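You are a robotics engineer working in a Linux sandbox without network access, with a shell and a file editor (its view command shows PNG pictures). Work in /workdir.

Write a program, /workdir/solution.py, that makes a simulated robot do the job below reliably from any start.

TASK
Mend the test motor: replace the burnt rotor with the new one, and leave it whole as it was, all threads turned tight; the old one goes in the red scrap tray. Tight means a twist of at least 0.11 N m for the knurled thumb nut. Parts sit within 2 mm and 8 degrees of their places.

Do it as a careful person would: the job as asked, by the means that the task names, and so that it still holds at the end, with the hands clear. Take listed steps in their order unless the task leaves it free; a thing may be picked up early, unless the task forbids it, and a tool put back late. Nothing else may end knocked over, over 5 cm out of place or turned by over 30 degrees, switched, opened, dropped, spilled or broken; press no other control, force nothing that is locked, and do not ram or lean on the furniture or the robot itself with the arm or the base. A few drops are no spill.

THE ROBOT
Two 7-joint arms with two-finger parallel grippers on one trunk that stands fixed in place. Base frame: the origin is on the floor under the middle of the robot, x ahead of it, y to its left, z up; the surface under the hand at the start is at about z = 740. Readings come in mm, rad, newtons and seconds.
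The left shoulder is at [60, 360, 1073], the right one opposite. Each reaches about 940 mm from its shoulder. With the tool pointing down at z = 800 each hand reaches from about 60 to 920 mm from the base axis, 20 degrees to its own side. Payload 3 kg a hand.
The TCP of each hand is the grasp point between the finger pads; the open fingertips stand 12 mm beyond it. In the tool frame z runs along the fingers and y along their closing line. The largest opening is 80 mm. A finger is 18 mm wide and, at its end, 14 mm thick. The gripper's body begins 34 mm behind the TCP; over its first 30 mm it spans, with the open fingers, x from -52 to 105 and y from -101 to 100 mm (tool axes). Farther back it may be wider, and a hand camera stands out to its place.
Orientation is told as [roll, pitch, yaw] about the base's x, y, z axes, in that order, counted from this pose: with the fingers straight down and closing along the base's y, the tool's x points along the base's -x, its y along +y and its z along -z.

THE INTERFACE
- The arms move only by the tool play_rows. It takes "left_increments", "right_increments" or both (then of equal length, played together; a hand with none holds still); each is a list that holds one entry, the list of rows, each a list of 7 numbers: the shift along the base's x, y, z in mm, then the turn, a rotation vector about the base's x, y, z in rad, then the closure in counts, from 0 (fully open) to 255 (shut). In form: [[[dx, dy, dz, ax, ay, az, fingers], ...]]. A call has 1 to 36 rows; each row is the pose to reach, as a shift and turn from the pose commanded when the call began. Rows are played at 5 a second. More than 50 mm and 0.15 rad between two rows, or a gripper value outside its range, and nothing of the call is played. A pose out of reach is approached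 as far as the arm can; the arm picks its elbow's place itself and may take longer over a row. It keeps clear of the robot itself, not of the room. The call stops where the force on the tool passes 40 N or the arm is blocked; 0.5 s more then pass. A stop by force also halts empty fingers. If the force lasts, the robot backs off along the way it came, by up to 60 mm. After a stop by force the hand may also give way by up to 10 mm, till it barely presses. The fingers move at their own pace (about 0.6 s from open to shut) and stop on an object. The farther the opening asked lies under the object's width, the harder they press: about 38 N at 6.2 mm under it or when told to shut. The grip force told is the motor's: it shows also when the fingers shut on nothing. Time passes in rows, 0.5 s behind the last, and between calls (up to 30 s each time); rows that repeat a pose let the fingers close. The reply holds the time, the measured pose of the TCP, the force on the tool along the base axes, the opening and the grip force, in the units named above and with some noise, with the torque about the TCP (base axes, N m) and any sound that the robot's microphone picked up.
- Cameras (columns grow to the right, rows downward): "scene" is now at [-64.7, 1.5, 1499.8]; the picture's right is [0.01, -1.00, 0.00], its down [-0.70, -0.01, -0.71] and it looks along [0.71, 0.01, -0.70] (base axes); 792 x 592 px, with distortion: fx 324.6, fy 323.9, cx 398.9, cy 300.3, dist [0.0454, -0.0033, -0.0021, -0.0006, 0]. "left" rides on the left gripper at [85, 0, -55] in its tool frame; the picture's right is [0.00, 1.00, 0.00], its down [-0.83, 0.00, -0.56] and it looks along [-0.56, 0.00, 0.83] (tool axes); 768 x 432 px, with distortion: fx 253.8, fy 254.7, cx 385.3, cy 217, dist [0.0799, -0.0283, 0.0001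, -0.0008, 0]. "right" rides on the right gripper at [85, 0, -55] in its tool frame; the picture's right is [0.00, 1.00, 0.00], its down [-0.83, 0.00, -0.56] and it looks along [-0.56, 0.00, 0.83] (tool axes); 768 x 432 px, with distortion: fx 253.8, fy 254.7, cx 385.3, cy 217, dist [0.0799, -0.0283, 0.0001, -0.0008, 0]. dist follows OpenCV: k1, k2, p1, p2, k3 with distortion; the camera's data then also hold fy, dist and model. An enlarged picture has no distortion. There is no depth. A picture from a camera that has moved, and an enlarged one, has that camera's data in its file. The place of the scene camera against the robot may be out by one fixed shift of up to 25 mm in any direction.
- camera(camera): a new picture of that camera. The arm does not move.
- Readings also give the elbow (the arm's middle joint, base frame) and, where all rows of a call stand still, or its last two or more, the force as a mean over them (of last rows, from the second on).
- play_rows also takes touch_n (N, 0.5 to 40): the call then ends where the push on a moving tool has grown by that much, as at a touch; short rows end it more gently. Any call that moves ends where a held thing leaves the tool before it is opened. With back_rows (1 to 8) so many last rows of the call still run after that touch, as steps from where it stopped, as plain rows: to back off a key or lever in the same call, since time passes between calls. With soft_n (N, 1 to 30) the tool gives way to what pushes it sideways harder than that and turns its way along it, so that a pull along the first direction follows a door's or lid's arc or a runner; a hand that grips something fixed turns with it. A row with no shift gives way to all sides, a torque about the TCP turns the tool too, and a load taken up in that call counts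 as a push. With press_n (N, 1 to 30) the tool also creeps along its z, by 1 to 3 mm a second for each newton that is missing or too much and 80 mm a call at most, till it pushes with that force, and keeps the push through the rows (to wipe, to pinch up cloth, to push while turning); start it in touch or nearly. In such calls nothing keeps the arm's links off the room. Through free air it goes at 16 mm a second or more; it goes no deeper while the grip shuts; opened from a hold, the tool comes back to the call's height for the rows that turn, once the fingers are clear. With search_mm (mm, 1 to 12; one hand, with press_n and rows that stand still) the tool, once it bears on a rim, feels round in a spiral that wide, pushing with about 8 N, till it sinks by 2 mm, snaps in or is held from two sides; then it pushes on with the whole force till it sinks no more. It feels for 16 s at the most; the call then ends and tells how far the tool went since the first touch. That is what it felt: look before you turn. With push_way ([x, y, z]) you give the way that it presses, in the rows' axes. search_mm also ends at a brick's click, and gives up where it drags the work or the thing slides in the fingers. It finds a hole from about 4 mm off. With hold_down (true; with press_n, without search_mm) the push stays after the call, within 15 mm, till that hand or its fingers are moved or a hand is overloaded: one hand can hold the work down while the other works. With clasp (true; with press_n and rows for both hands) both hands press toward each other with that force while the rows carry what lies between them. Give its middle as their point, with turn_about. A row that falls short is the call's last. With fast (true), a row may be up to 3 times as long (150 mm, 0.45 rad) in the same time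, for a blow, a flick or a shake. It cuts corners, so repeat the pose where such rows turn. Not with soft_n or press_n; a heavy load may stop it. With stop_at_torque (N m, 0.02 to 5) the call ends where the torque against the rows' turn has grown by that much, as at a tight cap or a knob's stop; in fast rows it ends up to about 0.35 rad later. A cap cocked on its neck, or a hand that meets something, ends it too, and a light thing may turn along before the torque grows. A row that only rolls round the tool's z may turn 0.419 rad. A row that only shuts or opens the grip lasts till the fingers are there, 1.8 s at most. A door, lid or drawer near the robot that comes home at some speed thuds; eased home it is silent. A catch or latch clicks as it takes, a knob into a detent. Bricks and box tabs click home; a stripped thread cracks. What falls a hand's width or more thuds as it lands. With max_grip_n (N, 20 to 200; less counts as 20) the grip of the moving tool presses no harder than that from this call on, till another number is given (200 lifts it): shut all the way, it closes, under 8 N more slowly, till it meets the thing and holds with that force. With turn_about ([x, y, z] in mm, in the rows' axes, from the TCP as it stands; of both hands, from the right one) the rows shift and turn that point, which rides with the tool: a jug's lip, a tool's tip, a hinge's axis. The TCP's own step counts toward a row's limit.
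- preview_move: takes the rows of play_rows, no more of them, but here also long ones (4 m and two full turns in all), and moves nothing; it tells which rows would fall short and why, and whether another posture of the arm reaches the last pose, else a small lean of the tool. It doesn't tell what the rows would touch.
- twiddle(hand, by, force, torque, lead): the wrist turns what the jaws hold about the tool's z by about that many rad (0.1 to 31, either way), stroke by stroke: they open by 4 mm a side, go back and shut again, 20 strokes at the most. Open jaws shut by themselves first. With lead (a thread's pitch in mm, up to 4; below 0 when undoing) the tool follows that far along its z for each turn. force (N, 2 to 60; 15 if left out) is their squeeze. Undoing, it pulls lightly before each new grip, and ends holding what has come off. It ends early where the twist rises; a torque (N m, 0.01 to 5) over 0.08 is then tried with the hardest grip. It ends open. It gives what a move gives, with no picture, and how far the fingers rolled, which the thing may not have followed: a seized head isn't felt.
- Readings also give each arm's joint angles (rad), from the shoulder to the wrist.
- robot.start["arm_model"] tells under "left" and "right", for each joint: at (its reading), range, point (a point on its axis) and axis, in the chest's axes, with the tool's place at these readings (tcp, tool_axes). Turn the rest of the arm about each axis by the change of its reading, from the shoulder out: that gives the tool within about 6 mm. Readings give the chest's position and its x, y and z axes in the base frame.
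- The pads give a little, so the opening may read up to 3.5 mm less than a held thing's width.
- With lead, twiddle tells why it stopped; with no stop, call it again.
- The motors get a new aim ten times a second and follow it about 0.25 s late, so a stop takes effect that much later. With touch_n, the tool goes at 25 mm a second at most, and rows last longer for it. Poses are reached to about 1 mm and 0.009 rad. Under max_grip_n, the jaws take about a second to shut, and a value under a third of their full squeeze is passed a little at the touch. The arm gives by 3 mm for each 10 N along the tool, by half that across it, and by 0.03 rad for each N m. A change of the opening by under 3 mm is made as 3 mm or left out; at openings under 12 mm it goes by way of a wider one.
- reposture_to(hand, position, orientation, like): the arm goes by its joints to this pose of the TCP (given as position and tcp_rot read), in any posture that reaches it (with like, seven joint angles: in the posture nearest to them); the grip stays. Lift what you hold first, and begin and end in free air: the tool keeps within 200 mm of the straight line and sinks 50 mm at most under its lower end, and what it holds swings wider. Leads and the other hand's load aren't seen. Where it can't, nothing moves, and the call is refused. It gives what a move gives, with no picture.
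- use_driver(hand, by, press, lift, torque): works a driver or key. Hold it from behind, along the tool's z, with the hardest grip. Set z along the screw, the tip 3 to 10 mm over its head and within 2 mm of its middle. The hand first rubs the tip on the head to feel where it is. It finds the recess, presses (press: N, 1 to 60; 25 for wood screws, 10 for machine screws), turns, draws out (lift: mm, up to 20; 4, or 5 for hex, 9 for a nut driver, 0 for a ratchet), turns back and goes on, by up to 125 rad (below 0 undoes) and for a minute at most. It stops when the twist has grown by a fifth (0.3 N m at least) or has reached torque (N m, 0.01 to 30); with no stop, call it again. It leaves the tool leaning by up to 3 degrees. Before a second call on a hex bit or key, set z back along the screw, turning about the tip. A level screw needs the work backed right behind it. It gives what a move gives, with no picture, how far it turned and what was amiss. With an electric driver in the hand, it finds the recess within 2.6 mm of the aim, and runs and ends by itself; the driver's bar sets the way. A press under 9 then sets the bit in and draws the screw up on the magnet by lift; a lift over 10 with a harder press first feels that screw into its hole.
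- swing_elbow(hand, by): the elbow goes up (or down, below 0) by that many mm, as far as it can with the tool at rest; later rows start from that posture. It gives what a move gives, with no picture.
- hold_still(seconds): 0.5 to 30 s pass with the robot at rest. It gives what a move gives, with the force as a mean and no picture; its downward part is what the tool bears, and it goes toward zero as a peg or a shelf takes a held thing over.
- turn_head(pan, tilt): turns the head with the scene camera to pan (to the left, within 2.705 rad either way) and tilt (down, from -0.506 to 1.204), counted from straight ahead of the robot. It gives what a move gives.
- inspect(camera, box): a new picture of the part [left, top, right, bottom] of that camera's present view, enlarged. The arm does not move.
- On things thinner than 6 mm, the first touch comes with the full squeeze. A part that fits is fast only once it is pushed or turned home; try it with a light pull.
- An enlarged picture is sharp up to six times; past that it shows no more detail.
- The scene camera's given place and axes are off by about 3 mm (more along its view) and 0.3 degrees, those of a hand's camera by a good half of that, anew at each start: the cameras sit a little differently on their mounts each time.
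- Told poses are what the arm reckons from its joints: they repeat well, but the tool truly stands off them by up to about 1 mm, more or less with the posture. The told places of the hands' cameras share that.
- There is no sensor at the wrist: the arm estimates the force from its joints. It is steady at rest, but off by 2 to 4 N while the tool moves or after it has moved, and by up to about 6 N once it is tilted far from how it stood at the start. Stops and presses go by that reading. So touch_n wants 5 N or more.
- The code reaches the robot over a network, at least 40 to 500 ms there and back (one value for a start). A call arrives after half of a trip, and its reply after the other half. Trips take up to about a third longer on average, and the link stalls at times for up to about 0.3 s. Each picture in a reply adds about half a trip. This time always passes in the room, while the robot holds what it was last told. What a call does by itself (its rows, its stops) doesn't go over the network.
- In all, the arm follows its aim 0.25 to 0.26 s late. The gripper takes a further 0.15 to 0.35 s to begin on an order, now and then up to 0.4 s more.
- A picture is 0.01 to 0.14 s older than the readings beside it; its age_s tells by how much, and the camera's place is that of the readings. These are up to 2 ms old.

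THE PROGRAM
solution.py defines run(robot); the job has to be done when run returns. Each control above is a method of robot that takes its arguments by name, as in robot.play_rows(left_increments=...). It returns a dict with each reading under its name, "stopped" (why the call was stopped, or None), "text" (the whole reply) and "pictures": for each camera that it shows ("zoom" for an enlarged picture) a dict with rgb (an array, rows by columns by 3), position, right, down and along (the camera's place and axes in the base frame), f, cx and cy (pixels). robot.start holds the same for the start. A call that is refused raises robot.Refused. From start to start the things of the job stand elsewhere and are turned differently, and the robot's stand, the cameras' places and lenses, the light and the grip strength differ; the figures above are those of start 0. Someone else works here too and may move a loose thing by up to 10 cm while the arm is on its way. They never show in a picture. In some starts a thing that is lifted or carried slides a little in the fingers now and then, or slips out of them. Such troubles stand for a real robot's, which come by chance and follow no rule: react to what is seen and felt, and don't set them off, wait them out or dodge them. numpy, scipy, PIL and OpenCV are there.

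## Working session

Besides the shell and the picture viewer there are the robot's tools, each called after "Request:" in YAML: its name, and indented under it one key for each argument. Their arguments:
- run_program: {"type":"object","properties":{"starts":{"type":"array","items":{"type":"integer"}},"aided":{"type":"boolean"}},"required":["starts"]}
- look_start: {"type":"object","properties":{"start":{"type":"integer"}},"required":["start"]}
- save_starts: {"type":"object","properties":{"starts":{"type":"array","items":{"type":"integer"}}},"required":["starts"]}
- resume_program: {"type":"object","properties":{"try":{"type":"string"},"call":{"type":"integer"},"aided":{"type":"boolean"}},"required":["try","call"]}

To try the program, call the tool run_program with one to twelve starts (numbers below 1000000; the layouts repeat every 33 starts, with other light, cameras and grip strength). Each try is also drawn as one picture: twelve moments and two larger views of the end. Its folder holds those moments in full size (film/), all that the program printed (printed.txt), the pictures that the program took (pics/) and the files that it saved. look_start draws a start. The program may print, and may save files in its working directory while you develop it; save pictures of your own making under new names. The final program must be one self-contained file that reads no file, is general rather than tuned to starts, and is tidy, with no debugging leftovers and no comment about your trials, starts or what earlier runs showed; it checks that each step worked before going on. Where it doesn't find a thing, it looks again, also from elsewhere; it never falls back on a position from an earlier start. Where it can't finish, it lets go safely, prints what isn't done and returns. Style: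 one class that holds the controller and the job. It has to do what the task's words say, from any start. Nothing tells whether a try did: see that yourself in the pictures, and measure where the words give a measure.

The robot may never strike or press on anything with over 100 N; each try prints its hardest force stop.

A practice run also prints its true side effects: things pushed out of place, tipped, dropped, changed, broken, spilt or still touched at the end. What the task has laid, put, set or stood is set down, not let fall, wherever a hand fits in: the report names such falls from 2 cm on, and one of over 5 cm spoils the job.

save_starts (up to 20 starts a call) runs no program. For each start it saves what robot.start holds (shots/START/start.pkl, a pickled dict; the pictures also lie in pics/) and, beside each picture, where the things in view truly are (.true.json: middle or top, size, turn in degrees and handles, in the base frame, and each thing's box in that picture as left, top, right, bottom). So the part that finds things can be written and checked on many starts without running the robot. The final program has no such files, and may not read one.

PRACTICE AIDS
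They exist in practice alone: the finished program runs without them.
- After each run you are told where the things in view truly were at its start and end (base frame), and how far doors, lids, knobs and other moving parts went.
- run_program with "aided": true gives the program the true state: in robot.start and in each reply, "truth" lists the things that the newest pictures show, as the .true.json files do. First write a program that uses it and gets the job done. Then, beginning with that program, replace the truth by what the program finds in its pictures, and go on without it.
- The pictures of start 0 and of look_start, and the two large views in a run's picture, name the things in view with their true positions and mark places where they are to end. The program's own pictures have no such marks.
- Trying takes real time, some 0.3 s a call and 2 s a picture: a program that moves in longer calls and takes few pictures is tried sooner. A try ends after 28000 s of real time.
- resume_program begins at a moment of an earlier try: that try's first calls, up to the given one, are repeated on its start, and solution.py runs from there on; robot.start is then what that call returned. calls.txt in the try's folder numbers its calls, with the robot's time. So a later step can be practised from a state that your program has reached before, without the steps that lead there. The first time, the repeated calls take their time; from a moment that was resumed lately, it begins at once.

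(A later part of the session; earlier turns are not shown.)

```bash
cd /workdir/dev; cat src/c_motion.py
```

```text
class MotorRepair:
    def __init__(self, robot):
        self.robot = robot
        self.state = robot.start
        self.arms = {hand: self.arm_model(hand) for hand in HANDS}
        self.cameras = {hand: self.camera_model(hand) for hand in HANDS}
        self.aim = {hand: self.pose(hand) for hand in HANDS}
        self.free_moves = {hand: 1 for hand in HANDS}
        self.opening = {hand: 50.0 for hand in HANDS}
        self.held = {hand: None for hand in HANDS}
        self.working = HANDS[0]
        self.things = {"table": (UP * TABLE, EYE)}
        self.missing = {name: (AHEAD, EYE) for name in ("leaflet", "tray", "whole", "holder", "new rotor")}
        self.turned = {nut: TURNS for nut in NUTS}
        self.laid = set()
        self.failed = []

    # ---- The arms' model

    def arm_model(self, hand):
        told = self.robot.start["arm_model"][hand]
        chest, axes = np.array(self.state["chest position"]), np.array(self.state["chest axes"])
        arm = {"at": np.array(told["at"]), "range": np.array(told["range"]),
               "point": told["point"] @ axes + chest, "axis": unit(told["axis"] @ axes),
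               "tcp": told["tcp"] @ axes + chest, "tool": (told["tool_axes"] @ axes).T}
        arm["middle"] = arm["range"][6].mean()
        R, t = self.chain(arm, np.zeros(7))
        balls = R[5] @ arm["point"][5] + t[5] + LINKS[:, 1:4] * [1, -SIDE[hand], 1]
        arm["balls"] = np.einsum("kji,kj->ki", R[LINKS[:, 0]], balls - t[LINKS[:, 0]])
        return arm

    @staticmethod
    def chain(arm, q):
        """How each link has turned and shifted from the model's posture at the joint angles q."""
        steps = turn((arm["axis"] * (q - arm["at"])[..., None]).reshape(-1, 3)).reshape(*q.shape, 3, 3)
        R, t = [EYE], [np.zeros(3)]
        for i in range(7):
            R.append(R[-1] @ steps[..., i, :, :])
            t.append(t[-1] + (R[-2] - R[-1]) @ arm["point"][i])
        return np.stack(R[1:], -3), np.stack(t[1:], -2)

    def balls(self, hand, q):
        R, t = self.chain(self.arms[hand], q)
        link = LINKS[:, 0]
        return np.einsum("...kij,kj->...ki", R[..., link, :, :], self.arms[hand]["balls"]) + t[..., link, :]

    def miss(self, hand, q, p, R):
        """The way from the tool to the pose (in m and rad) and what each joint does to the tool."""
        arm = self.arms[hand]
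        turns, shifts = self.chain(arm, q)
        last = turns[..., 6, :, :]
        tcp = last @ arm["tcp"] + shifts[..., 6, :]
        axes = np.einsum("...kij,kj->...ki", turns, arm["axis"])
        points = np.einsum("...kij,kj->...ki", turns, arm["point"]) + shifts
        error = np.concatenate([(p - tcp) / 1000, rotvec(R @ (last @ arm["tool"]).swapaxes(-1, -2))], -1)
        return error, np.concatenate([np.cross(axes, tcp[..., None, :] - points) / 1000, axes], -1)

    @staticmethod
    def joint_step(error, effect):
        step = (effect @ np.linalg.solve(effect.swapaxes(-1, -2) @ effect + 1e-5 * np.eye(6), error[..., None]))[..., 0]
        return step * 0.3 / np.maximum(np.abs(step).max(-1, keepdims=True), 0.3)

    def joint_room(self, hand, q):
        """How far the posture is from a joint's end, a stretched elbow and a straight wrist."""
        low, high = self.arms[hand]["range"].T
        return np.minimum(np.minimum(q - low, high - q).min(-1), np.minimum(q[..., 3] - 0.55, q[..., 5] - 0.25))

    def postures(self, hand, p, R):
        """Joint angles with the elbow up for many poses, and their joint room (below 0: out of reach)."""
        arm = self.arms[hand]
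        q = np.tile([0, 0.6, 0, 1.5, 0, 1.0, 0], (len(p), 1))
        out = p - arm["point"][0]
        q[:, 0] = np.arctan2(out[:, 1], out[:, 0]) * arm["axis"][0, 2]
        error, effect = self.miss(hand, q, p, R)
        q[:, 6] = (error[:, 3:] * effect[:, 6, 3:]).sum(1)
        for _ in range(25):
            error, effect = self.miss(hand, q, p, R)
            effect[:, 2] = 0
            q += self.joint_step(error, effect)
            q[:, 3] = np.maximum(q[:, 3], 0.55)
        q[:, 6] = arm["middle"] + wrap(q[:, 6] - arm["middle"])
        room = np.minimum(self.joint_room(hand, q), 2.6 - np.abs(q[:, 4]))
        return q, np.where(np.abs(error).max(1) < 5e-4, room, -1.0)

    def crossing(self, hand, start, end):
        """Poses on a straight line at which the tool stands as it would if the joints moved evenly."""
        arm, q, last = self.arms[hand], self.joints(hand), self.postures(hand, *stacked([end]))[0][0]
        count = int(np.abs(last - q).max() / 0.7) + 2
        axes = self.chain(arm, np.linspace(q, last, count))[0][:, 6] @ arm["tool"]
        return [start, *list(zip(np.linspace(start[0], end[0], count), axes))[1:-1], end]

    def trace(self, hand, q, poses):
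        """The joint angles that the robot will take along the poses, or None where it can't follow."""
        path = []
        for p, R in poses:
            for _ in range(3):
                error, effect = self.miss(hand, q, p, R)
                q = q + self.joint_step(error, effect)
            if np.abs(error).max() > 2e-3 or self.joint_room(hand, q) < -0.02:
                return None
            path.append(q)

    # ---- Clearance

    def scene(self, *skip):
        return [(SHAPES[name], *pose) for name, pose in self.things.items() if name not in skip]

    def obstacles(self, *skip):
        return np.concatenate([placed(shape.boxes, p, R) for shape, p, R in self.scene(*skip)])

    def arm_boxes(self, hand):
        balls = list(zip(self.balls(hand, self.joints(hand)), LINKS[:, 4]))[2::2]
        return np.concatenate([placed(hand_boxes(80), *self.pose(hand)),
                               boxes(*[(middle - radius, middle + radius) for middle, radius in balls])])

    def arm_gap(self, hand, q, around):
        """The arm's least gap in each posture; it counts a third, as the arm's shape is less sure."""
        return (point_gap(self.balls(hand, q), around).min(-1) - LINKS[:, 4]).min(-1) / 3

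    @staticmethod
    def tool_gap(shape, p, R, around, bonus=0.0):
        """The least gap of boxes that ride with the tool at each pose; one to what lies wholly beneath gets the bonus."""
        near = around[point_gap(p, around).min(0) < 200]
        if not len(near):
            return np.full(len(p), 99.0)
        shape = placed(shape, p, R)
        beneath = heights(near)[1] < heights(shape)[0][..., None] - 1
        return (box_gap(shape, near) + bonus * beneath).min((1, 2))

    def rate(self, hand, poses, opening, *skip, least=0.0):
        """A mark for each of the tool's poses, about the clearance in mm, and the wrist's angle there."""
        p, R = poses
        marks, wrists, around = np.full(len(p), -99.0), np.zeros(len(p)), self.obstacles(*skip)
        for i in range(0, len(p), 200):
            gaps = self.tool_gap(hand_boxes(opening), p[i:i + 200], R[i:i + 200], around, 10.0)
            ok = np.flatnonzero(gaps > least)
            if len(ok):
                q, room = self.postures(hand, p[i + ok], R[i + ok])
                reach = np.minimum(self.arm_gap(hand, q, around), 50 * room)
                marks[i + ok], wrists[i + ok] = np.where(reach > 1, np.minimum(gaps[ok], reach), -99), q[:, 6]
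        return marks, wrists

    def rate_with_ways(self, hand, poses, opening, *skip, least=0.0):
        """Like rate, but for the ways to each pose as well, along the tool and from above."""
        marks, wrists = self.rate(hand, poses, opening, *skip, least=least)
        ok = np.flatnonzero(marks > least)
        tools = poses[0][ok], poses[1][ok]
        ways = [np.concatenate(parts) for parts in zip(backed(tools, 25), backed(tools, 50), raised(tools, 40))]
        marks[ok] = np.minimum(marks[ok], self.rate(hand, ways, opening, *skip, least=least)[0].reshape(3, -1).min(0))
        return marks, wrists

    # ---- Moving

    def call(self, control, **arguments):
        self.state = getattr(self.robot, control)(**arguments)
        return self.state["stopped"]

    def pose(self, hand):
        return (np.array(self.state[hand + "_position"], float),
                Rotation.from_euler("xyz", self.state[hand + "_tcp_rot"]).as_matrix() @ DOWN)

    def joints(self, hand):
        return np.array(self.state[hand + "_joint angles"], float)

    def width(self, hand):
        return self.state[hand + "_gripper_width"]

    def row(self, hand, shift=(0, 0, 0), spin=(0, 0, 0)):
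        return [*map(float, shift), *map(float, spin), float(np.clip((80 - self.opening[hand]) * 255 / 80, 0, 255))]

    def reset_aim(self, hand):
        self.aim[hand], self.free_moves[hand] = self.pose(hand), 1

    def rows(self, hand, rows, **options):
        """Plays rows and keeps track of the pose commanded, which the measured one scatters round."""
        p, R = self.aim[hand]
        p, R = p + rows[-1][:3], turn(rows[-1][3:6]) @ R
        stopped = self.call("play_rows", **{hand + "_increments": [rows]}, **options)
        at, axes = self.pose(hand)
        if stopped or "press_n" in options or np.linalg.norm(at - p) > 2:
            self.reset_aim(hand)
        else:
            share = max(1 / self.free_moves[hand], 0.2)
            self.aim[hand] = p + share * (at - p), turn(share * rotvec(axes @ R.T)) @ R
            self.free_moves[hand] += 1
        load = self.held[hand]
        if load and (self.width(hand) < load.width / 2 or "left the tool" in (stopped or "")):
            self.held[hand] = None
            self.lose(load.name, compose((at, axes), inverse(load.pose)), "has slipped from the fingers")
        return stopped

    def play(self, hand, poses, **options):
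        """Goes through the poses. A stop is a fault, unless a touch was reckoned with."""
        for i in range(0, len(poses), 21):
            at, axes = self.aim[hand]
            stopped = self.rows(hand, [self.row(hand, p - at, rotvec(R @ axes.T)) for p, R in poses[i:i + 21]], **options)
            if stopped and "touch_n" in options:
                return
            if stopped:
                self.missing.update({name: self.things[name] for name in BIG_THINGS if name in self.things})
                raise RuntimeError("the %s arm was stopped: %s" % (hand, stopped))

    def move(self, hand, pose, step=40.0, **options):
        self.play(hand, line(self.aim[hand], pose, step), **options)

    def feel(self, hand, pose, step=3.0):
        """Goes slowly to a pose, but no farther than a touch; returns the distance left."""
        self.move(hand, pose, step, touch_n=10)
        return apart(self.pose(hand), pose)[0]

    def jaws(self, hand, opening):
        self.opening[hand] = opening
        self.rows(hand, [self.row(hand)])

    def route(self, hand, goal):
        """The lowest way to the pose that is clear of everything, or None."""
        start, q, load = self.aim[hand], self.joints(hand), self.held[hand]
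        shape, step = hand_boxes(max(self.opening[hand], self.width(hand))), 25.0 if load else 40.0
        if load:
            shape = np.concatenate([shape, placed(SHAPES[load.name].boxes, *inverse(load.pose))])
        around = np.concatenate([self.obstacles(), self.arm_boxes(HANDS[hand == "left"])])
        best, best_gap = None, 0.0
        lowest = max(start[0][2], goal[0][2])
        above = [TABLE + height for height in (70, 110, 145, 190, 240, 330, 400) if TABLE + height > lowest + 10]
        for height in [None, lowest] + above:
            up, over = ((np.append(p[:2], height or p[2]), R) for p, R in (start, goal))
            corners = [start, *self.crossing(hand, up, over), goal]
            poses = [pose for a, b in zip(corners, corners[1:]) for pose in line(a, b, step)]
            path = self.trace(hand, q, poses)
            if path is None:
                continue
            gaps = np.minimum(self.arm_gap(hand, np.vstack([q, path]), around),
                              self.tool_gap(shape, *stacked([start] + poses), around))
            clear = gaps[1:].min() >= min(gaps[0] - 0.5, max(gaps[-1] - 0.5, -4), 0)
            gap = clear * (gaps.min() - min(gaps[0], gaps[-1], 15.0) + 15.0)
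            if gap >= 14:
                return poses
            if gap > best_gap:
                best, best_gap = poses, gap
        return best

    def back_off(self, hand):
        """Goes to the rest pose or, if there is no clear way to it, up."""
        self.play(hand, self.route(hand, REST_POSE[hand]) or line(self.aim[hand], raised(self.aim[hand], 40)))

    def rise(self, hand):
        self.move(hand, raised(self.aim[hand], max(REST_POSE[hand][0][2] - self.aim[hand][0][2], 0)))

    def untangle(self, hand):
        """Takes an arm up and then, by its joints, to the rest pose with the elbow up."""
        p, R = REST_POSE[hand]
        self.attempt(self.rise, hand)
        if self.aim[hand][0][2] > p[2] - 60:
            like = self.postures(hand, p[None], R[None])[0][0]
            self.call("reposture_to", hand=hand, position=p.tolist(), orientation=[0, 0, 0], like=like.tolist())
            self.reset_aim(hand)

    def travel(self, hand, *goals):
        """Goes through free air to the first of the poses that it finds a way to, and returns its number."""
        for way_out in (self.back_off, self.untangle, None):
            if abs(self.joints(hand)[2]) > 0.35:
                self.call("swing_elbow", hand=hand, by=300)
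            for number, goal in enumerate(goals[:6]):
                poses = self.route(hand, goal)
                if poses:
                    self.play(hand, poses)
                    return number
            if way_out:
                way_out(hand)
        raise RuntimeError("the %s arm finds no clear way" % hand)

    def take_turn(self, hand):
        """Gets the other arm out of the way."""
        other, self.working = HANDS[hand == "left"], hand
        if apart(self.aim[other], REST_POSE[other])[0] > 20:
            self.travel(other, REST_POSE[other])
```

```bash
cd /workdir/dev; cat src/d_look.py
```

```text
    # ---- Looking

    def camera_model(self, hand):
        lens = optics(self.state["pictures"][hand])
        mount = compose(inverse(self.pose(hand)), (lens.place, lens.axes.T))
        return SimpleNamespace(lens=lens, told=mount, mount=mount, mat=None)

    def picture(self, hand, point=None, size=0.0):
        """A view from the hand's camera: all that it sees, or a field of that size round a point."""
        camera, load = self.cameras[hand], self.held[hand]
        if point is None:
            picture = self.robot.camera(camera=hand)["pictures"][hand]
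        else:
            lens = mounted(camera.lens, compose(self.pose(hand), camera.mount))
            pixel, depth = project(lens, point)
            half = np.clip(lens.focal[1] * size / 2 / max(depth, 50), 36, lens.size[1] / 2)
            pixel = np.clip(pixel, half, lens.size - half)
            box = [*map(float, pixel - half), *map(float, pixel + half)]
            picture = self.robot.inspect(camera=hand, box=box)["pictures"]["zoom"]
        view = optics(picture)
        view.tool = compose((view.place, view.axes.T), inverse(camera.told))
        view = mounted(view, compose(view.tool, camera.mount))
        view.own = [(finger_shape(self.width(hand)), *view.tool)]
        if load:
            view.own.append((SHAPES[load.name], *compose(view.tool, inverse(load.pose))))
        view.rgb = cv2.GaussianBlur(picture["rgb"].astype(np.float32), (0, 0), 0.8)
        if camera.mat is None:
            camera.mat = mat_tones(view)
        view.shares = colour_shares(view.rgb, camera.mat)
        return view

    def calibrate(self, hand):
        """Finds the true mount of a hand's camera from where it sees the pads."""
        view, shape = self.picture(hand, self.aim[hand][0], 60), pad_shape(self.width(hand))
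        view.own, (p, R) = [], view.tool
        shifts = np.mgrid[-4:5:2, -4:5:2, -3:4:3].reshape(3, -1).T @ view.axes
        tool, quality = max((fit([view], [], shape, (p + shift, R), [3] * 3 + [0.003] * 3, 2.5) for shift in shifts),
                            key=lambda result: result[1])
        if quality > 0.25:
            self.cameras[hand].mount = compose(inverse(tool), (view.place, view.axes.T))

    def survey(self):
        """A view of the bench from each hand."""
        for hand in sorted(HANDS, key=lambda hand: SIDE[hand] * self.aim[hand][0][1]):
            self.travel(hand, SURVEY_POSE[hand])
        views = []
        for hand, camera in self.cameras.items():
            view = self.picture(hand)
            if camera.mount is camera.told:
                self.calibrate(hand)
            views.append(mounted(view, compose(view.tool, camera.mount)))
        return views

    def lookout(self, point, height, views=()):
        """Takes a hand to where it sees the point from so high, and from a side that the views don't show."""
        poses = [backed((point, slanted(azimuth, tilt)), height / np.cos(tilt))
                 for tilt in (0, -0.35, 0.35, -0.7) for azimuth in np.arange(12) * np.pi / 6]
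        eyes = compose(stacked(poses), self.cameras[self.working].mount)[0]
        fresh = np.min([np.full(len(eyes), 150)] + [np.linalg.norm(eyes - view.place, axis=1) for view in views], 0)
        worth = fresh / 30 + 8 * (cast(point + UP * 5, eyes - point, self.scene())[0] > 1) + 8 * unit(eyes - point)[:, 2]
        choices = []
        for hand in HANDS:
            marks, wrists = self.rate(hand, stacked(poses), 50)
            gains = np.minimum(marks, 12) + worth + 2 * (hand == self.working) - np.abs(wrists - self.joints(hand)[6]) / 3
            choices += [(gains[number], hand, number) for number in np.flatnonzero(marks > 4)]
        if not choices:
            return None
        hand = max(choices)[1]
        self.take_turn(hand)
        self.travel(hand, *[poses[number] for _, which, number in sorted(choices, reverse=True) if which == hand])
        return hand

    def settled(self, name, pose):
        """The pose nearest to the given one in which a part lies flat on what is under it."""
        p, R = squared(name, pose)
        rest = max((rest for rest, _ in RESTS[kind(name)]), key=lambda rest: rest[2] @ R[2])
        R = turn(swing(R @ rest[2], UP)) @ R
        depth = cast(p + UP * 6, -UP[None], self.scene(name))[0][0]
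        return raised((p, R), 6 - min(depth, p[2] + 6 - TABLE) + foot(SHAPES[name], R))

    def spot(self, name, views, near=AHEAD, within=600):
        """Poses near a place at which a thing may lie, each with how well it fits the views; the best first."""
        shape, scene, around = SHAPES[name], self.scene(name), self.obstacles(name)

        def allowed(p, R):
            if name == "leaflet":
                return (np.abs(p[:, 0] - 600) < 150) & (np.abs(p[:, 1]) < 400) & (R[:, 0, 0] > 0.8)
            on_motor = name in SEATS and np.linalg.norm((p - self.things["motor"][0])[:, :2], axis=1) < 70
            return ((np.abs(p[:, :2] - (780, 0)) < (300, 540)).all(1) & ((p[:, 2] < TABLE + 55) | on_motor)
                    & (np.linalg.norm((p - near)[:, :2], axis=1) < within))

        def sunk(pose):
            pieces = placed(shape.boxes, *pose)
            return (point_gap(pieces[:, 0], around).min(1) < pieces[:, 1].min(1) - 5).any()

        def in_sight(pose):
            middles = placed(shape.boxes, *pose)[:, 0]
            return max((cast(view.place, middles - view.place, scene)[0] > 1).mean() for view in views)

        if name not in SEATS:
            found = []
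            for pose in search(views, scene, shape, KEYS[name], [(TABLE, EYE)], allowed, 0):
                for reach in np.clip(shape.radius / np.array([5, 8, 12]), 4, 50):
                    pose, quality = fit(views, scene, shape, pose, (reach, reach, 0.5, 0.003, 0.003, 0.2), reach)
                found.append((pose, quality * in_sight(pose)))
            return sorted(found, key=lambda result: -result[1])
        rests = [(TABLE + top + foot(shape, R), R) for R, _ in RESTS[kind(name)] for top in (0, 12, 70, 102)]
        poses = search(views, scene, shape, KEYS[name], rests, allowed, 0.5)
        if kind(name) != "bridge":
            poses += [(p, R @ DOWN) for p, R in poses]
        found = []
        for pose in poses:
            loose, quality = fit(views, scene, shape, pose, (10, 10, 5, 0.15, 0.15, 0.2), 6)
            flat, flat_quality = fit(views, scene, shape, self.settled(name, loose), (10, 10, 0.5, 0.02, 0.02, 0.2), 4)
            propped = box_gap(placed(shape.boxes, *loose), self.obstacles(name, "table")).min() < 3
            pose, quality = (loose, quality - 0.05) if propped and quality - 0.05 > flat_quality else (flat, flat_quality)
            found.append((pose, quality / (1 + sunk(pose))))
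        if allowed(self.seat(name)[0][None], None)[0]:
            found.append(fit(views, scene, shape, raised(self.seat(name), 3), (2, 2, 5, 0.1, 0.1, 0.05), 6))
        return sorted(found, key=lambda result: -result[1])

    def find(self, name, views):
        """Looks for a missing thing in the views, then in new ones from ever farther round its last place.
        What seems to be a part is looked at from close by before it is believed."""
        last, radius, checked = self.missing[name][0], SHAPES[name].radius, []
        for shift in [(0, 0)] * 4 + [(0, 220), (0, -220), (130, 0), (-90, 130), (-90, -130), (0, 400), (0, -400)]:
            found = self.spot(name, views[-3:]) if len(views) > 1 else []
            if found and name in SEATS:
                place = max(found, key=lambda result: result[1] - np.linalg.norm(result[0][0] - last) / 2000
                            - sum(0.3 for old in checked if np.linalg.norm(result[0][0] - old) < radius))[0][0]
                checked.append(place)
                hand = self.lookout(place, 100, views[-2:])
                close = [self.picture(hand, place, 2 * radius + 50)] if hand else []
                found = self.spot(name, close + views[-2:], place, radius + 20)
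            if found and found[0][1] > 0.4:
                return found[0][0]
            point = np.clip(last + (*shift, 0), (620, -420, TABLE), (900, 420, TABLE))
            hand = self.lookout(point, 200 if name in SEATS else 340, views)
            if hand:
                views.append(self.picture(hand))
        raise RuntimeError("the %s is nowhere to be seen" % name)

    def find_missing(self):
        views = [] if set(self.missing) <= set(SEATS) else self.survey()
        for name in list(self.missing):
            p, R = self.find(name, views)
            before = self.missing.pop(name)[1]
            if name in ("bridge", "whole") and np.trace(before.T @ R @ FLIP) > np.trace(before.T @ R):
                R = R @ FLIP
            if name == "whole":
                self.things["base"] = self.things["motor"] = p, turn(swing(R[:, 2], UP)) @ R
                self.working = "left" if p[1] > 0 else "right"
                self.things.update({part: self.seat(part) for part in SEATS if part != "new rotor"})
            else:
                self.things[name] = squared(name, (p, R)) if name in SEATS else (p, R)

    def lose(self, name, pose, why="is not where it was"):
        self.things.pop(name, None)
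        self.missing[name] = pose
        raise RuntimeError("the %s %s" % (name, why))

    def seat(self, name):
        return compose(self.things["motor"], (np.array(SEATS[name], float), EYE))

    def height(self, name):
        """How high a part stands over its seat; infinite unless it is on the motor and in line with the seat."""
        if name not in self.things:
            return np.inf
        p, R = compose(inverse(self.seat(name)), self.things[name])
        return p[2] if np.hypot(*p[:2]) < (9 if name in NUTS else 5) and R[2, 2] > 0.98 else np.inf

    def see_motor(self, view, *skip):
        """Fits the motor, which is a little loose on its base, and moves the parts on it along."""
        old = self.things["motor"]
        parts = {name: compose(inverse(old), self.things[name]) for name in SEATS if self.height(name) < np.inf}
        seated = [name for name in parts if name not in skip and self.height(name) < 3]
        shape = solid(PIECES["motor"] + [piece for name in seated for piece in moved(PIECES[name], SEATS[name])])
        guess = np.append(old[0][:2], TABLE), self.things["base"][1]
        pose, quality = fit([view], self.scene("motor", *seated), shape, guess, (2, 2, 1, 0.001, 0.001, 0.01))
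        if quality > 0.25:
            self.things.update({name: compose(pose, at) for name, at in parts.items()}, motor=pose)

    def look(self, hand, name):
        """Sees where a part stands now, and returns how far that is from where it was thought to be."""
        before, shape = self.things[name], SHAPES[name]
        if self.height(name) < np.inf:
            view = self.picture(hand, raised(self.things["motor"], 90)[0], 115)
            self.see_motor(view, name)
            spread = (0.3, 0.3, 3, 0.01, 0.01, 0.01)
        else:
            view = self.picture(hand, before[0], 2 * shape.radius + 30)
            spread = (5, 5, 1, 0.04, 0.04, 0.2)
        pose, quality = fit([view], self.scene(name), shape, self.things[name], spread, 6)
        if quality < 0.35:
            self.lose(name, before)
        self.things[name] = squared(name, pose)
        return np.linalg.norm(pose[0] - before[0]) + apart(pose, before)[1] * shape.radius

    def see_load(self, hand, view):
        """Sees how the held part sits in the fingers; returns whether it could be made out."""
        load = self.held[hand]
        shape, *guess = view.own.pop()
        pose, quality = fit([view], self.scene(), shape, guess, (1, 0.3, 2, 0.01, 0.08, 0.01), 6, view.tool[1])
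        if quality > 0.3:
            load.pose = compose(inverse(pose), view.tool)
        view.own.append((shape, *compose(view.tool, inverse(load.pose))))
        return quality > 0.3

    def look_at_load(self, hand):
        load = self.held[hand]
        middle = compose(self.aim[hand], inverse(load.pose))[0]
        return self.see_load(hand, self.picture(hand, middle, 2 * SHAPES[load.name].radius + 30))
```

```bash
cd /workdir/dev; sed -n 1,270p src/e_handle.py
```

```text
    # ---- Planning

    def setback(self, tool):
        """By how much a pose of the tool is marked down because such poses have failed."""
        return sum(5 for p, R in self.failed if np.linalg.norm(p - tool[0]) + 40 * np.abs(R - tool[1]).max() < 12)

    def holds(self, hand, name, poses, in_part, opening, wrist, least=0.0):
        """The ways for the tool to stand at a pose in a part's frame with the part at one of the poses, best first;
        the wrist comes from the given angle. Where the top under the part is in the way, the tool stays higher."""
        same, taking = SAME[kind(name)], poses[0] is self.things.get(name)
        numbers = np.repeat(np.arange(len(poses)), len(same))
        p, R = stacked(poses)
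        floors = p[:, 2] + (R[:, 2] @ SHAPES[name].ends.reshape(-1, 3).T).min(1)
        parts = p[numbers], (R[:, None] @ same).reshape(-1, 3, 3)
        p, R = compose(parts, in_part)
        rise = headroom_lacking(opening, p, R, floors[numbers])
        way = UP - R[:, :, 1] * R[:, 2:, 1] * taking
        shifts = way * (rise / np.maximum(way[:, 2], 0.1))[:, None]
        fit_for = np.flatnonzero((R[:, 2, 2] < -0.54) & (rise < (RISES[kind(name)] if taking else 12)))
        found = []
        for batch in (fit_for[i:i + 100] for i in range(0, len(fit_for), 100)):
            marks, wrists = self.rate_with_ways(hand, ((p + shifts)[batch], R[batch]), opening, name, least=least)
            for i, mark, angle in zip(batch, np.minimum(marks, 12), wrists):
                tool = p[i] + shifts[i], R[i]
                setback = self.setback(tool)
                mark -= setback * taking
                if mark > least:
                    cost = (rise[i] ** 2 / 20 + 3 * max(2 - mark, 0) + 3 * numbers[i] / len(poses) + setback * (not taking)
                            + abs(angle - wrist) * (0.3 if taking else 0.8))
                    found.append(SimpleNamespace(tool=tool, shift=shifts[i], part=(parts[0][i], parts[1][i]),
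                                                 number=numbers[i], mark=mark, cost=cost, wrist=angle))
            if any(hold.mark > 9 for hold in found):
                break
        return sorted(found, key=lambda hold: hold.cost - hold.mark)

    def picks(self, hand, name, grip, least=-3.0):
        """The holds for taking a part up. An upright nut is taken with the wrist ready to screw it on."""
        pose, wrist = self.things[name], self.joints(hand)[6]
        if grip is GRIPS["nut"][0]:
            wrist = self.wound_wrist(hand, 1)
        holds = self.holds(hand, name, [pose], grip.pose, grip.opening, wrist, least)
        if not np.allclose(grip.pose[1], grip.shut[1]):
            around = self.obstacles(name, "table")
            holds = [hold for hold in holds if box_gap(
                placed(SHAPES[name].boxes, *compose(hold.tool, inverse(grip.shut))), around).min() > least - 4]
        return holds

    def plan(self, name, goals, grips):
        """The hand and the grip that serve best to take a part to one of the goals, and the mark of that pick."""
        best = SimpleNamespace(hand=None, grip=None, mark=-np.inf, worth=-np.inf)
        for grip in sorted(grips, key=lambda grip: grip.cost):
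            for hand in sorted(HANDS, key=lambda hand: hand != self.working):
                cost = grip.cost + 2 * (hand != self.working)
                if 9 - cost < best.worth:
                    continue
                for pick in self.picks(hand, name, grip, max(best.worth + cost, -3))[:1]:
                    for put in self.holds(hand, name, goals, grip.shut, grip.width + 12, pick.wrist)[:1]:
                        worth = min(pick.mark, put.mark) - cost - pick.cost - put.cost / 2
                        if worth > best.worth:
                            best = SimpleNamespace(hand=hand, grip=grip, mark=pick.mark, worth=worth)
        return best

    def spots(self, name, hands, rest, in_part, start, choose):
        """Poses of a part on free places of the mat, near its start and the motor, where one of the hands has room
        for it, or (choosing the least mark) each of them."""
        shape, around = SHAPES[name], self.obstacles("table", name)
        grid = np.array([(x, y, TABLE) for x in range(600, 930, 30) for y in range(-480, 481, 30)])
        grid = grid[(point_gap(grid, around).min(1) > 39) & (np.linalg.norm(grid - start, axis=1) > 40)]
        cost = (np.linalg.norm(grid - start, axis=1) + np.linalg.norm(grid - self.things["motor"][0], axis=1) / 2
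                + 1000 * (point_gap(grid, around).min(1) < shape.radius + 30))
        if name != "new rotor" and "new rotor" in self.things:
            cost += 2 * np.maximum(180 - np.linalg.norm(grid - self.things["new rotor"][0], axis=1), 0)
        grid, found = grid[cost.argsort()] + UP * foot(shape, rest), []
        yaws = turn(np.outer(np.arange(12) * np.pi / 6, UP)) @ rest
        for i in range(0, len(grid), 8):
            poses = [(p, R) for p in grid[i:i + 8] for R in yaws]
            tools = compose(stacked(poses), in_part)
            tools = raised(tools, headroom_lacking(50, *tools)[:, None])
            marks = choose([self.rate_with_ways(hand, tools, 50, name, least=3)[0] for hand in hands], 0)
            marks = np.minimum(marks, box_gap(placed(shape.boxes, *stacked(poses)), around).min((1, 2)) - 10)
            found += [(mark, pose) for mark, pose in zip(marks, poses) if mark > 3]
            if sum(mark > 9 for mark, _ in found) >= 24:
                break
        enough = min(max((mark for mark, _ in found), default=0) - 2, 9)
        return [pose for mark, pose in found if mark > enough][:36]

    def stages(self, name, teams, start):
        """Sets of poses in which to lay a part down, the handiest first: for each way in which it can lie those from
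        which the teams of hands can take it on towards upright, and then any with room for a hand from above."""
        rests = [(rest, onward.pose) for rest, onward in RESTS[kind(name)]]
        for rest, in_part in rests + [(rest, (np.zeros(3), rest.T @ DOWN)) for rest, _ in rests]:
            for hands, choose in teams:
                spots = self.spots(name, hands, rest, in_part, start, choose)
                if spots:
                    yield spots

    def able(self, name, goals, grips):
        """The hands that can bring a part to one of the goals."""
        return [hand for hand in HANDS if any(self.holds(hand, name, goals, g.shut, g.opening, 0) for g in grips)]

    def next_move(self, name, goals, grips):
        """The plan for taking a part to a goal, or else one for laying it handier, with the poses for that.
        It is laid for a hand that reaches the goal if that can be done, or else where it can be handed over."""
        moves = [(self.plan(name, goals, grips), None)]
        if moves[0][0].mark <= 2:
            able = self.able(name, goals, grips)
            teams = [(able or HANDS, np.max)] + [(HANDS, np.min)] * (len(able) == 1)
            teams += [([hand], np.max) for hand in HANDS if [hand] != able]
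            grips = GRIPS[kind(name)]
            for spots in self.stages(name, teams, self.things[name][0]):
                moves.append((self.plan(name, leaned(name, spots), grips), spots))
                if moves[-1][0].mark > 2:
                    break
                if len(moves) == 2:
                    grips = [grip for grip in grips if any(self.picks(hand, name, grip) for hand in HANDS)]
        return max(moves, key=lambda move: min(np.ceil(move[0].mark / 2), 2))

    def fingertips(self, hand, name):
        """Openings and poses of the tool with which a fingertip has room where a part lies."""
        low, high = heights(placed(SHAPES[name].boxes, *self.things[name]))
        for opening, aside in ((0, 0), (80, 47), (80, -47)):
            for floor in {low.min(), max(low.min(), TABLE + 8)}:
                tips = SWEEPING @ (0, aside, 12)
                p = np.append(self.things[name][0][:2], TABLE) - tips
                p = p + UP * headroom_lacking(opening, p, SWEEPING, floor)[:, None]
                ok = np.flatnonzero((p + tips)[:, 2] < high.max() + 2)
                marks = self.rate(hand, (p[ok], SWEEPING[ok]), opening, name, least=1)[0]
                yield from ((opening, p[ok[i]], SWEEPING[ok[i]]) for i in np.argsort(-marks)[:60] if marks[i] > 1)

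    def sweeps(self, hand, name, goals):
        """The ways for a fingertip to sweep a part nearer to one of the goals."""
        (middle, axes), shape, around = self.things[name], SHAPES[name].boxes, self.obstacles(name, "table")
        for opening, p, R in self.fingertips(hand, name):
            for way in unit(np.vstack([R.T[:2], -R.T[:2]]) * (1, 1, 0)):
                tools = [(p + way * step, R) for step in range(-70, 71, 7)]
                gaps = self.tool_gap(hand_boxes(opening), *stacked(tools), placed(shape, middle, axes))
                if gaps[0] < 1.5 or gaps.min() > -2.5:
                    continue
                tools = tools[np.argmax(gaps < 1.5) - 1:]
                parts = stacked([(middle + UP + way * max(7 * i - 5, 0), axes) for i in range(len(tools))])
                left = np.linalg.norm(goals - parts[0][:, None], axis=-1).min(1)
                if left.min() > left[0] - 8:
                    continue
                free = box_gap(placed(shape, *parts), around).min((1, 2)) > -1.5
                marks = np.minimum.accumulate(self.rate(hand, stacked(tools), opening, name, least=1)[0] * free)
                worth = (left[0] - left + 3 * np.minimum(marks, 6)) * (marks > 1) * (left < left[0] - 8)
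                if worth.max() > 0 and self.rate_with_ways(hand, stacked(tools[:1]), opening, least=1)[0][0] > 1:
                    yield SimpleNamespace(hand=hand, opening=opening, start=tools[0], end=tools[worth.argmax()],
                                          worth=worth.max() - self.setback(tools[0]) * 4)

    # ---- Picking up and setting down

    def approach(self, hand, holds, way, distance):
        """Goes to a pose that is backed or raised from the first hold that it finds a way to, and returns that hold."""
        load = self.held[hand]
        try:
            return holds[self.travel(hand, *[way(hold.tool, distance) for hold in holds])]
        except RuntimeError:
            if self.held[hand] is load:
                self.failed += [hold.tool for hold in holds[:6]]
            raise

    def pick(self, hand, name, grip):
        """Picks a part up; returns False if it turned out to lie otherwise than planned for."""
        self.take_turn(hand)
        self.opening[hand] = grip.opening
        self.approach(hand, self.picks(hand, name, grip), backed, 50)
        if self.look(hand, name) > 6:
            return False
        hold = self.nearest_hold(hand, self.picks(hand, name, grip))
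        if not hold:
            return False
        self.move(hand, backed(hold.tool, 30))
        if self.feel(hand, hold.tool, 5.0) > 3 or not self.shut(hand, grip):
            self.failed.append(hold.tool)
            self.release(hand, grip.opening)
            self.lose(name, self.things[name], "could not be gripped")
        lift = LIFTS[kind(name)][0] if self.height(name) < 25 else 30
        self.take_on(hand, name, grip, hold.tool[1].T @ (self.aim[hand][0] - hold.tool[0] + hold.shift) * [1, 0, 1])
        self.move(hand, raised(self.aim[hand], lift), 10.0)
        return True

    def nearest_hold(self, hand, holds):
        """The best of those holds for which the tool hardly has to turn."""
        turns = [np.linalg.norm(rotvec(hold.tool[1] @ self.aim[hand][1].T)) for hold in holds]
        near = [(hold.cost - hold.mark + 10 * angle, hold) for angle, hold in zip(turns, holds) if angle < 0.3]
        return min(near, key=lambda entry: entry[0])[1] if near else None

    def shut(self, hand, grip):
        self.jaws(hand, 0)
        return abs(self.width(hand) - grip.width) < min(grip.width / 2, 4.5)

    def take_on(self, hand, name, grip, offset=np.zeros(3)):
        self.things.pop(name, None)
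        self.laid.discard(name)
        self.held[hand] = SimpleNamespace(name=name, pose=compose(grip.shut, (offset, EYE)), width=grip.width)

    def release(self, hand, opening):
        """Opens the fingers and draws them back; from under a part that reaches over them, at first without rising."""
        load, self.held[hand] = self.held[hand], None
        self.jaws(hand, opening)
        p, R = self.aim[hand]
        if load and box_gap(placed(hand_boxes(opening), p + UP * 8, R),
                            placed(SHAPES[load.name].boxes, *self.things[load.name])).min() < 0:
            self.move(hand, (p - R[:, 2] * (30, 30, 0), R), 6.0)
        self.move(hand, backed(self.aim[hand], 50), 15.0)

    def sweep_out(self, name):
        """Sweeps a part that lies in a tight place towards a free one; returns False if there is no way to."""
        (p, R), rest = self.things[name], RESTS[kind(name)][0][0]
        if p[2] > TABLE + 40 or self.in_tray(name):
            return False
        goals = np.array([spot[0] for hand in HANDS
                          for spot in self.spots(name, [hand], rest, (np.zeros(3), rest.T @ DOWN), p, np.max)])
        sweeps = [sweep for hand in HANDS for sweep in self.sweeps(hand, name, goals)]
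        if not sweeps:
            return False
        sweep = max(sweeps, key=lambda sweep: sweep.worth)
        hand, start = sweep.hand, sweep.start
        self.failed.append(start)
        self.take_turn(hand)
        self.opening[hand] = sweep.opening
        self.travel(hand, backed(start, 50))
        self.move(hand, backed(start, 30))
        if self.feel(hand, start, 5.0) < 3:
            self.feel(hand, sweep.end)
            p = p + self.aim[hand][0] - start[0]
            self.move(hand, start, 15.0)
        self.move(hand, backed(start, 50), 15.0)
        del self.things[name]
        self.missing[name] = p, R
        self.tidy_up()
        return True

    def take(self, name, goals, grips):
        """Picks a part up with one of the grips that suits a goal, and returns the hand."""
        for _ in range(8):
            plan, spots = self.next_move(name, goals, grips)
            if plan.mark < 0.5 and self.sweep_out(name):
                continue
            if not plan.hand:
                self.lose(name, self.things[name], "lies where no hand can take it")
            if self.pick(plan.hand, name, plan.grip):
                if not spots:
                    return plan.hand
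                self.set_down(plan.hand, spots)
        raise RuntimeError("the %s can't be taken in hand" % name)

    def puts(self, hand, goals):
        load = self.held[hand]
        return self.holds(hand, load.name, goals, load.pose, load.width + 12, self.joints(hand)[6]) if goals else []

    def bring(self, hand, goals, height):
        """Carries the held part to so high over the best of the goals, and returns the hold for that."""
        self.take_turn(hand)
        return self.approach(hand, self.puts(hand, goals), raised, height)

    def set_down(self, hand, rests):
        """Sets the held part down by feel, so that it comes to lie in one of the poses, and looks at it."""
        load = self.held[hand]
        hold = self.bring(hand, leaned(load.name, rests), 30)
        self.look_at_load(hand)
        tool = raised(compose(hold.part, load.pose), hold.shift[2])
        self.move(hand, raised(tool, 12), 15.0)
        self.feel(hand, raised(tool, -1))
        self.things[load.name] = squared(load.name, rests[hold.number % len(rests)])
        self.laid.add(load.name)
        self.release(hand, load.width + 12)
        self.look(hand, load.name)
```

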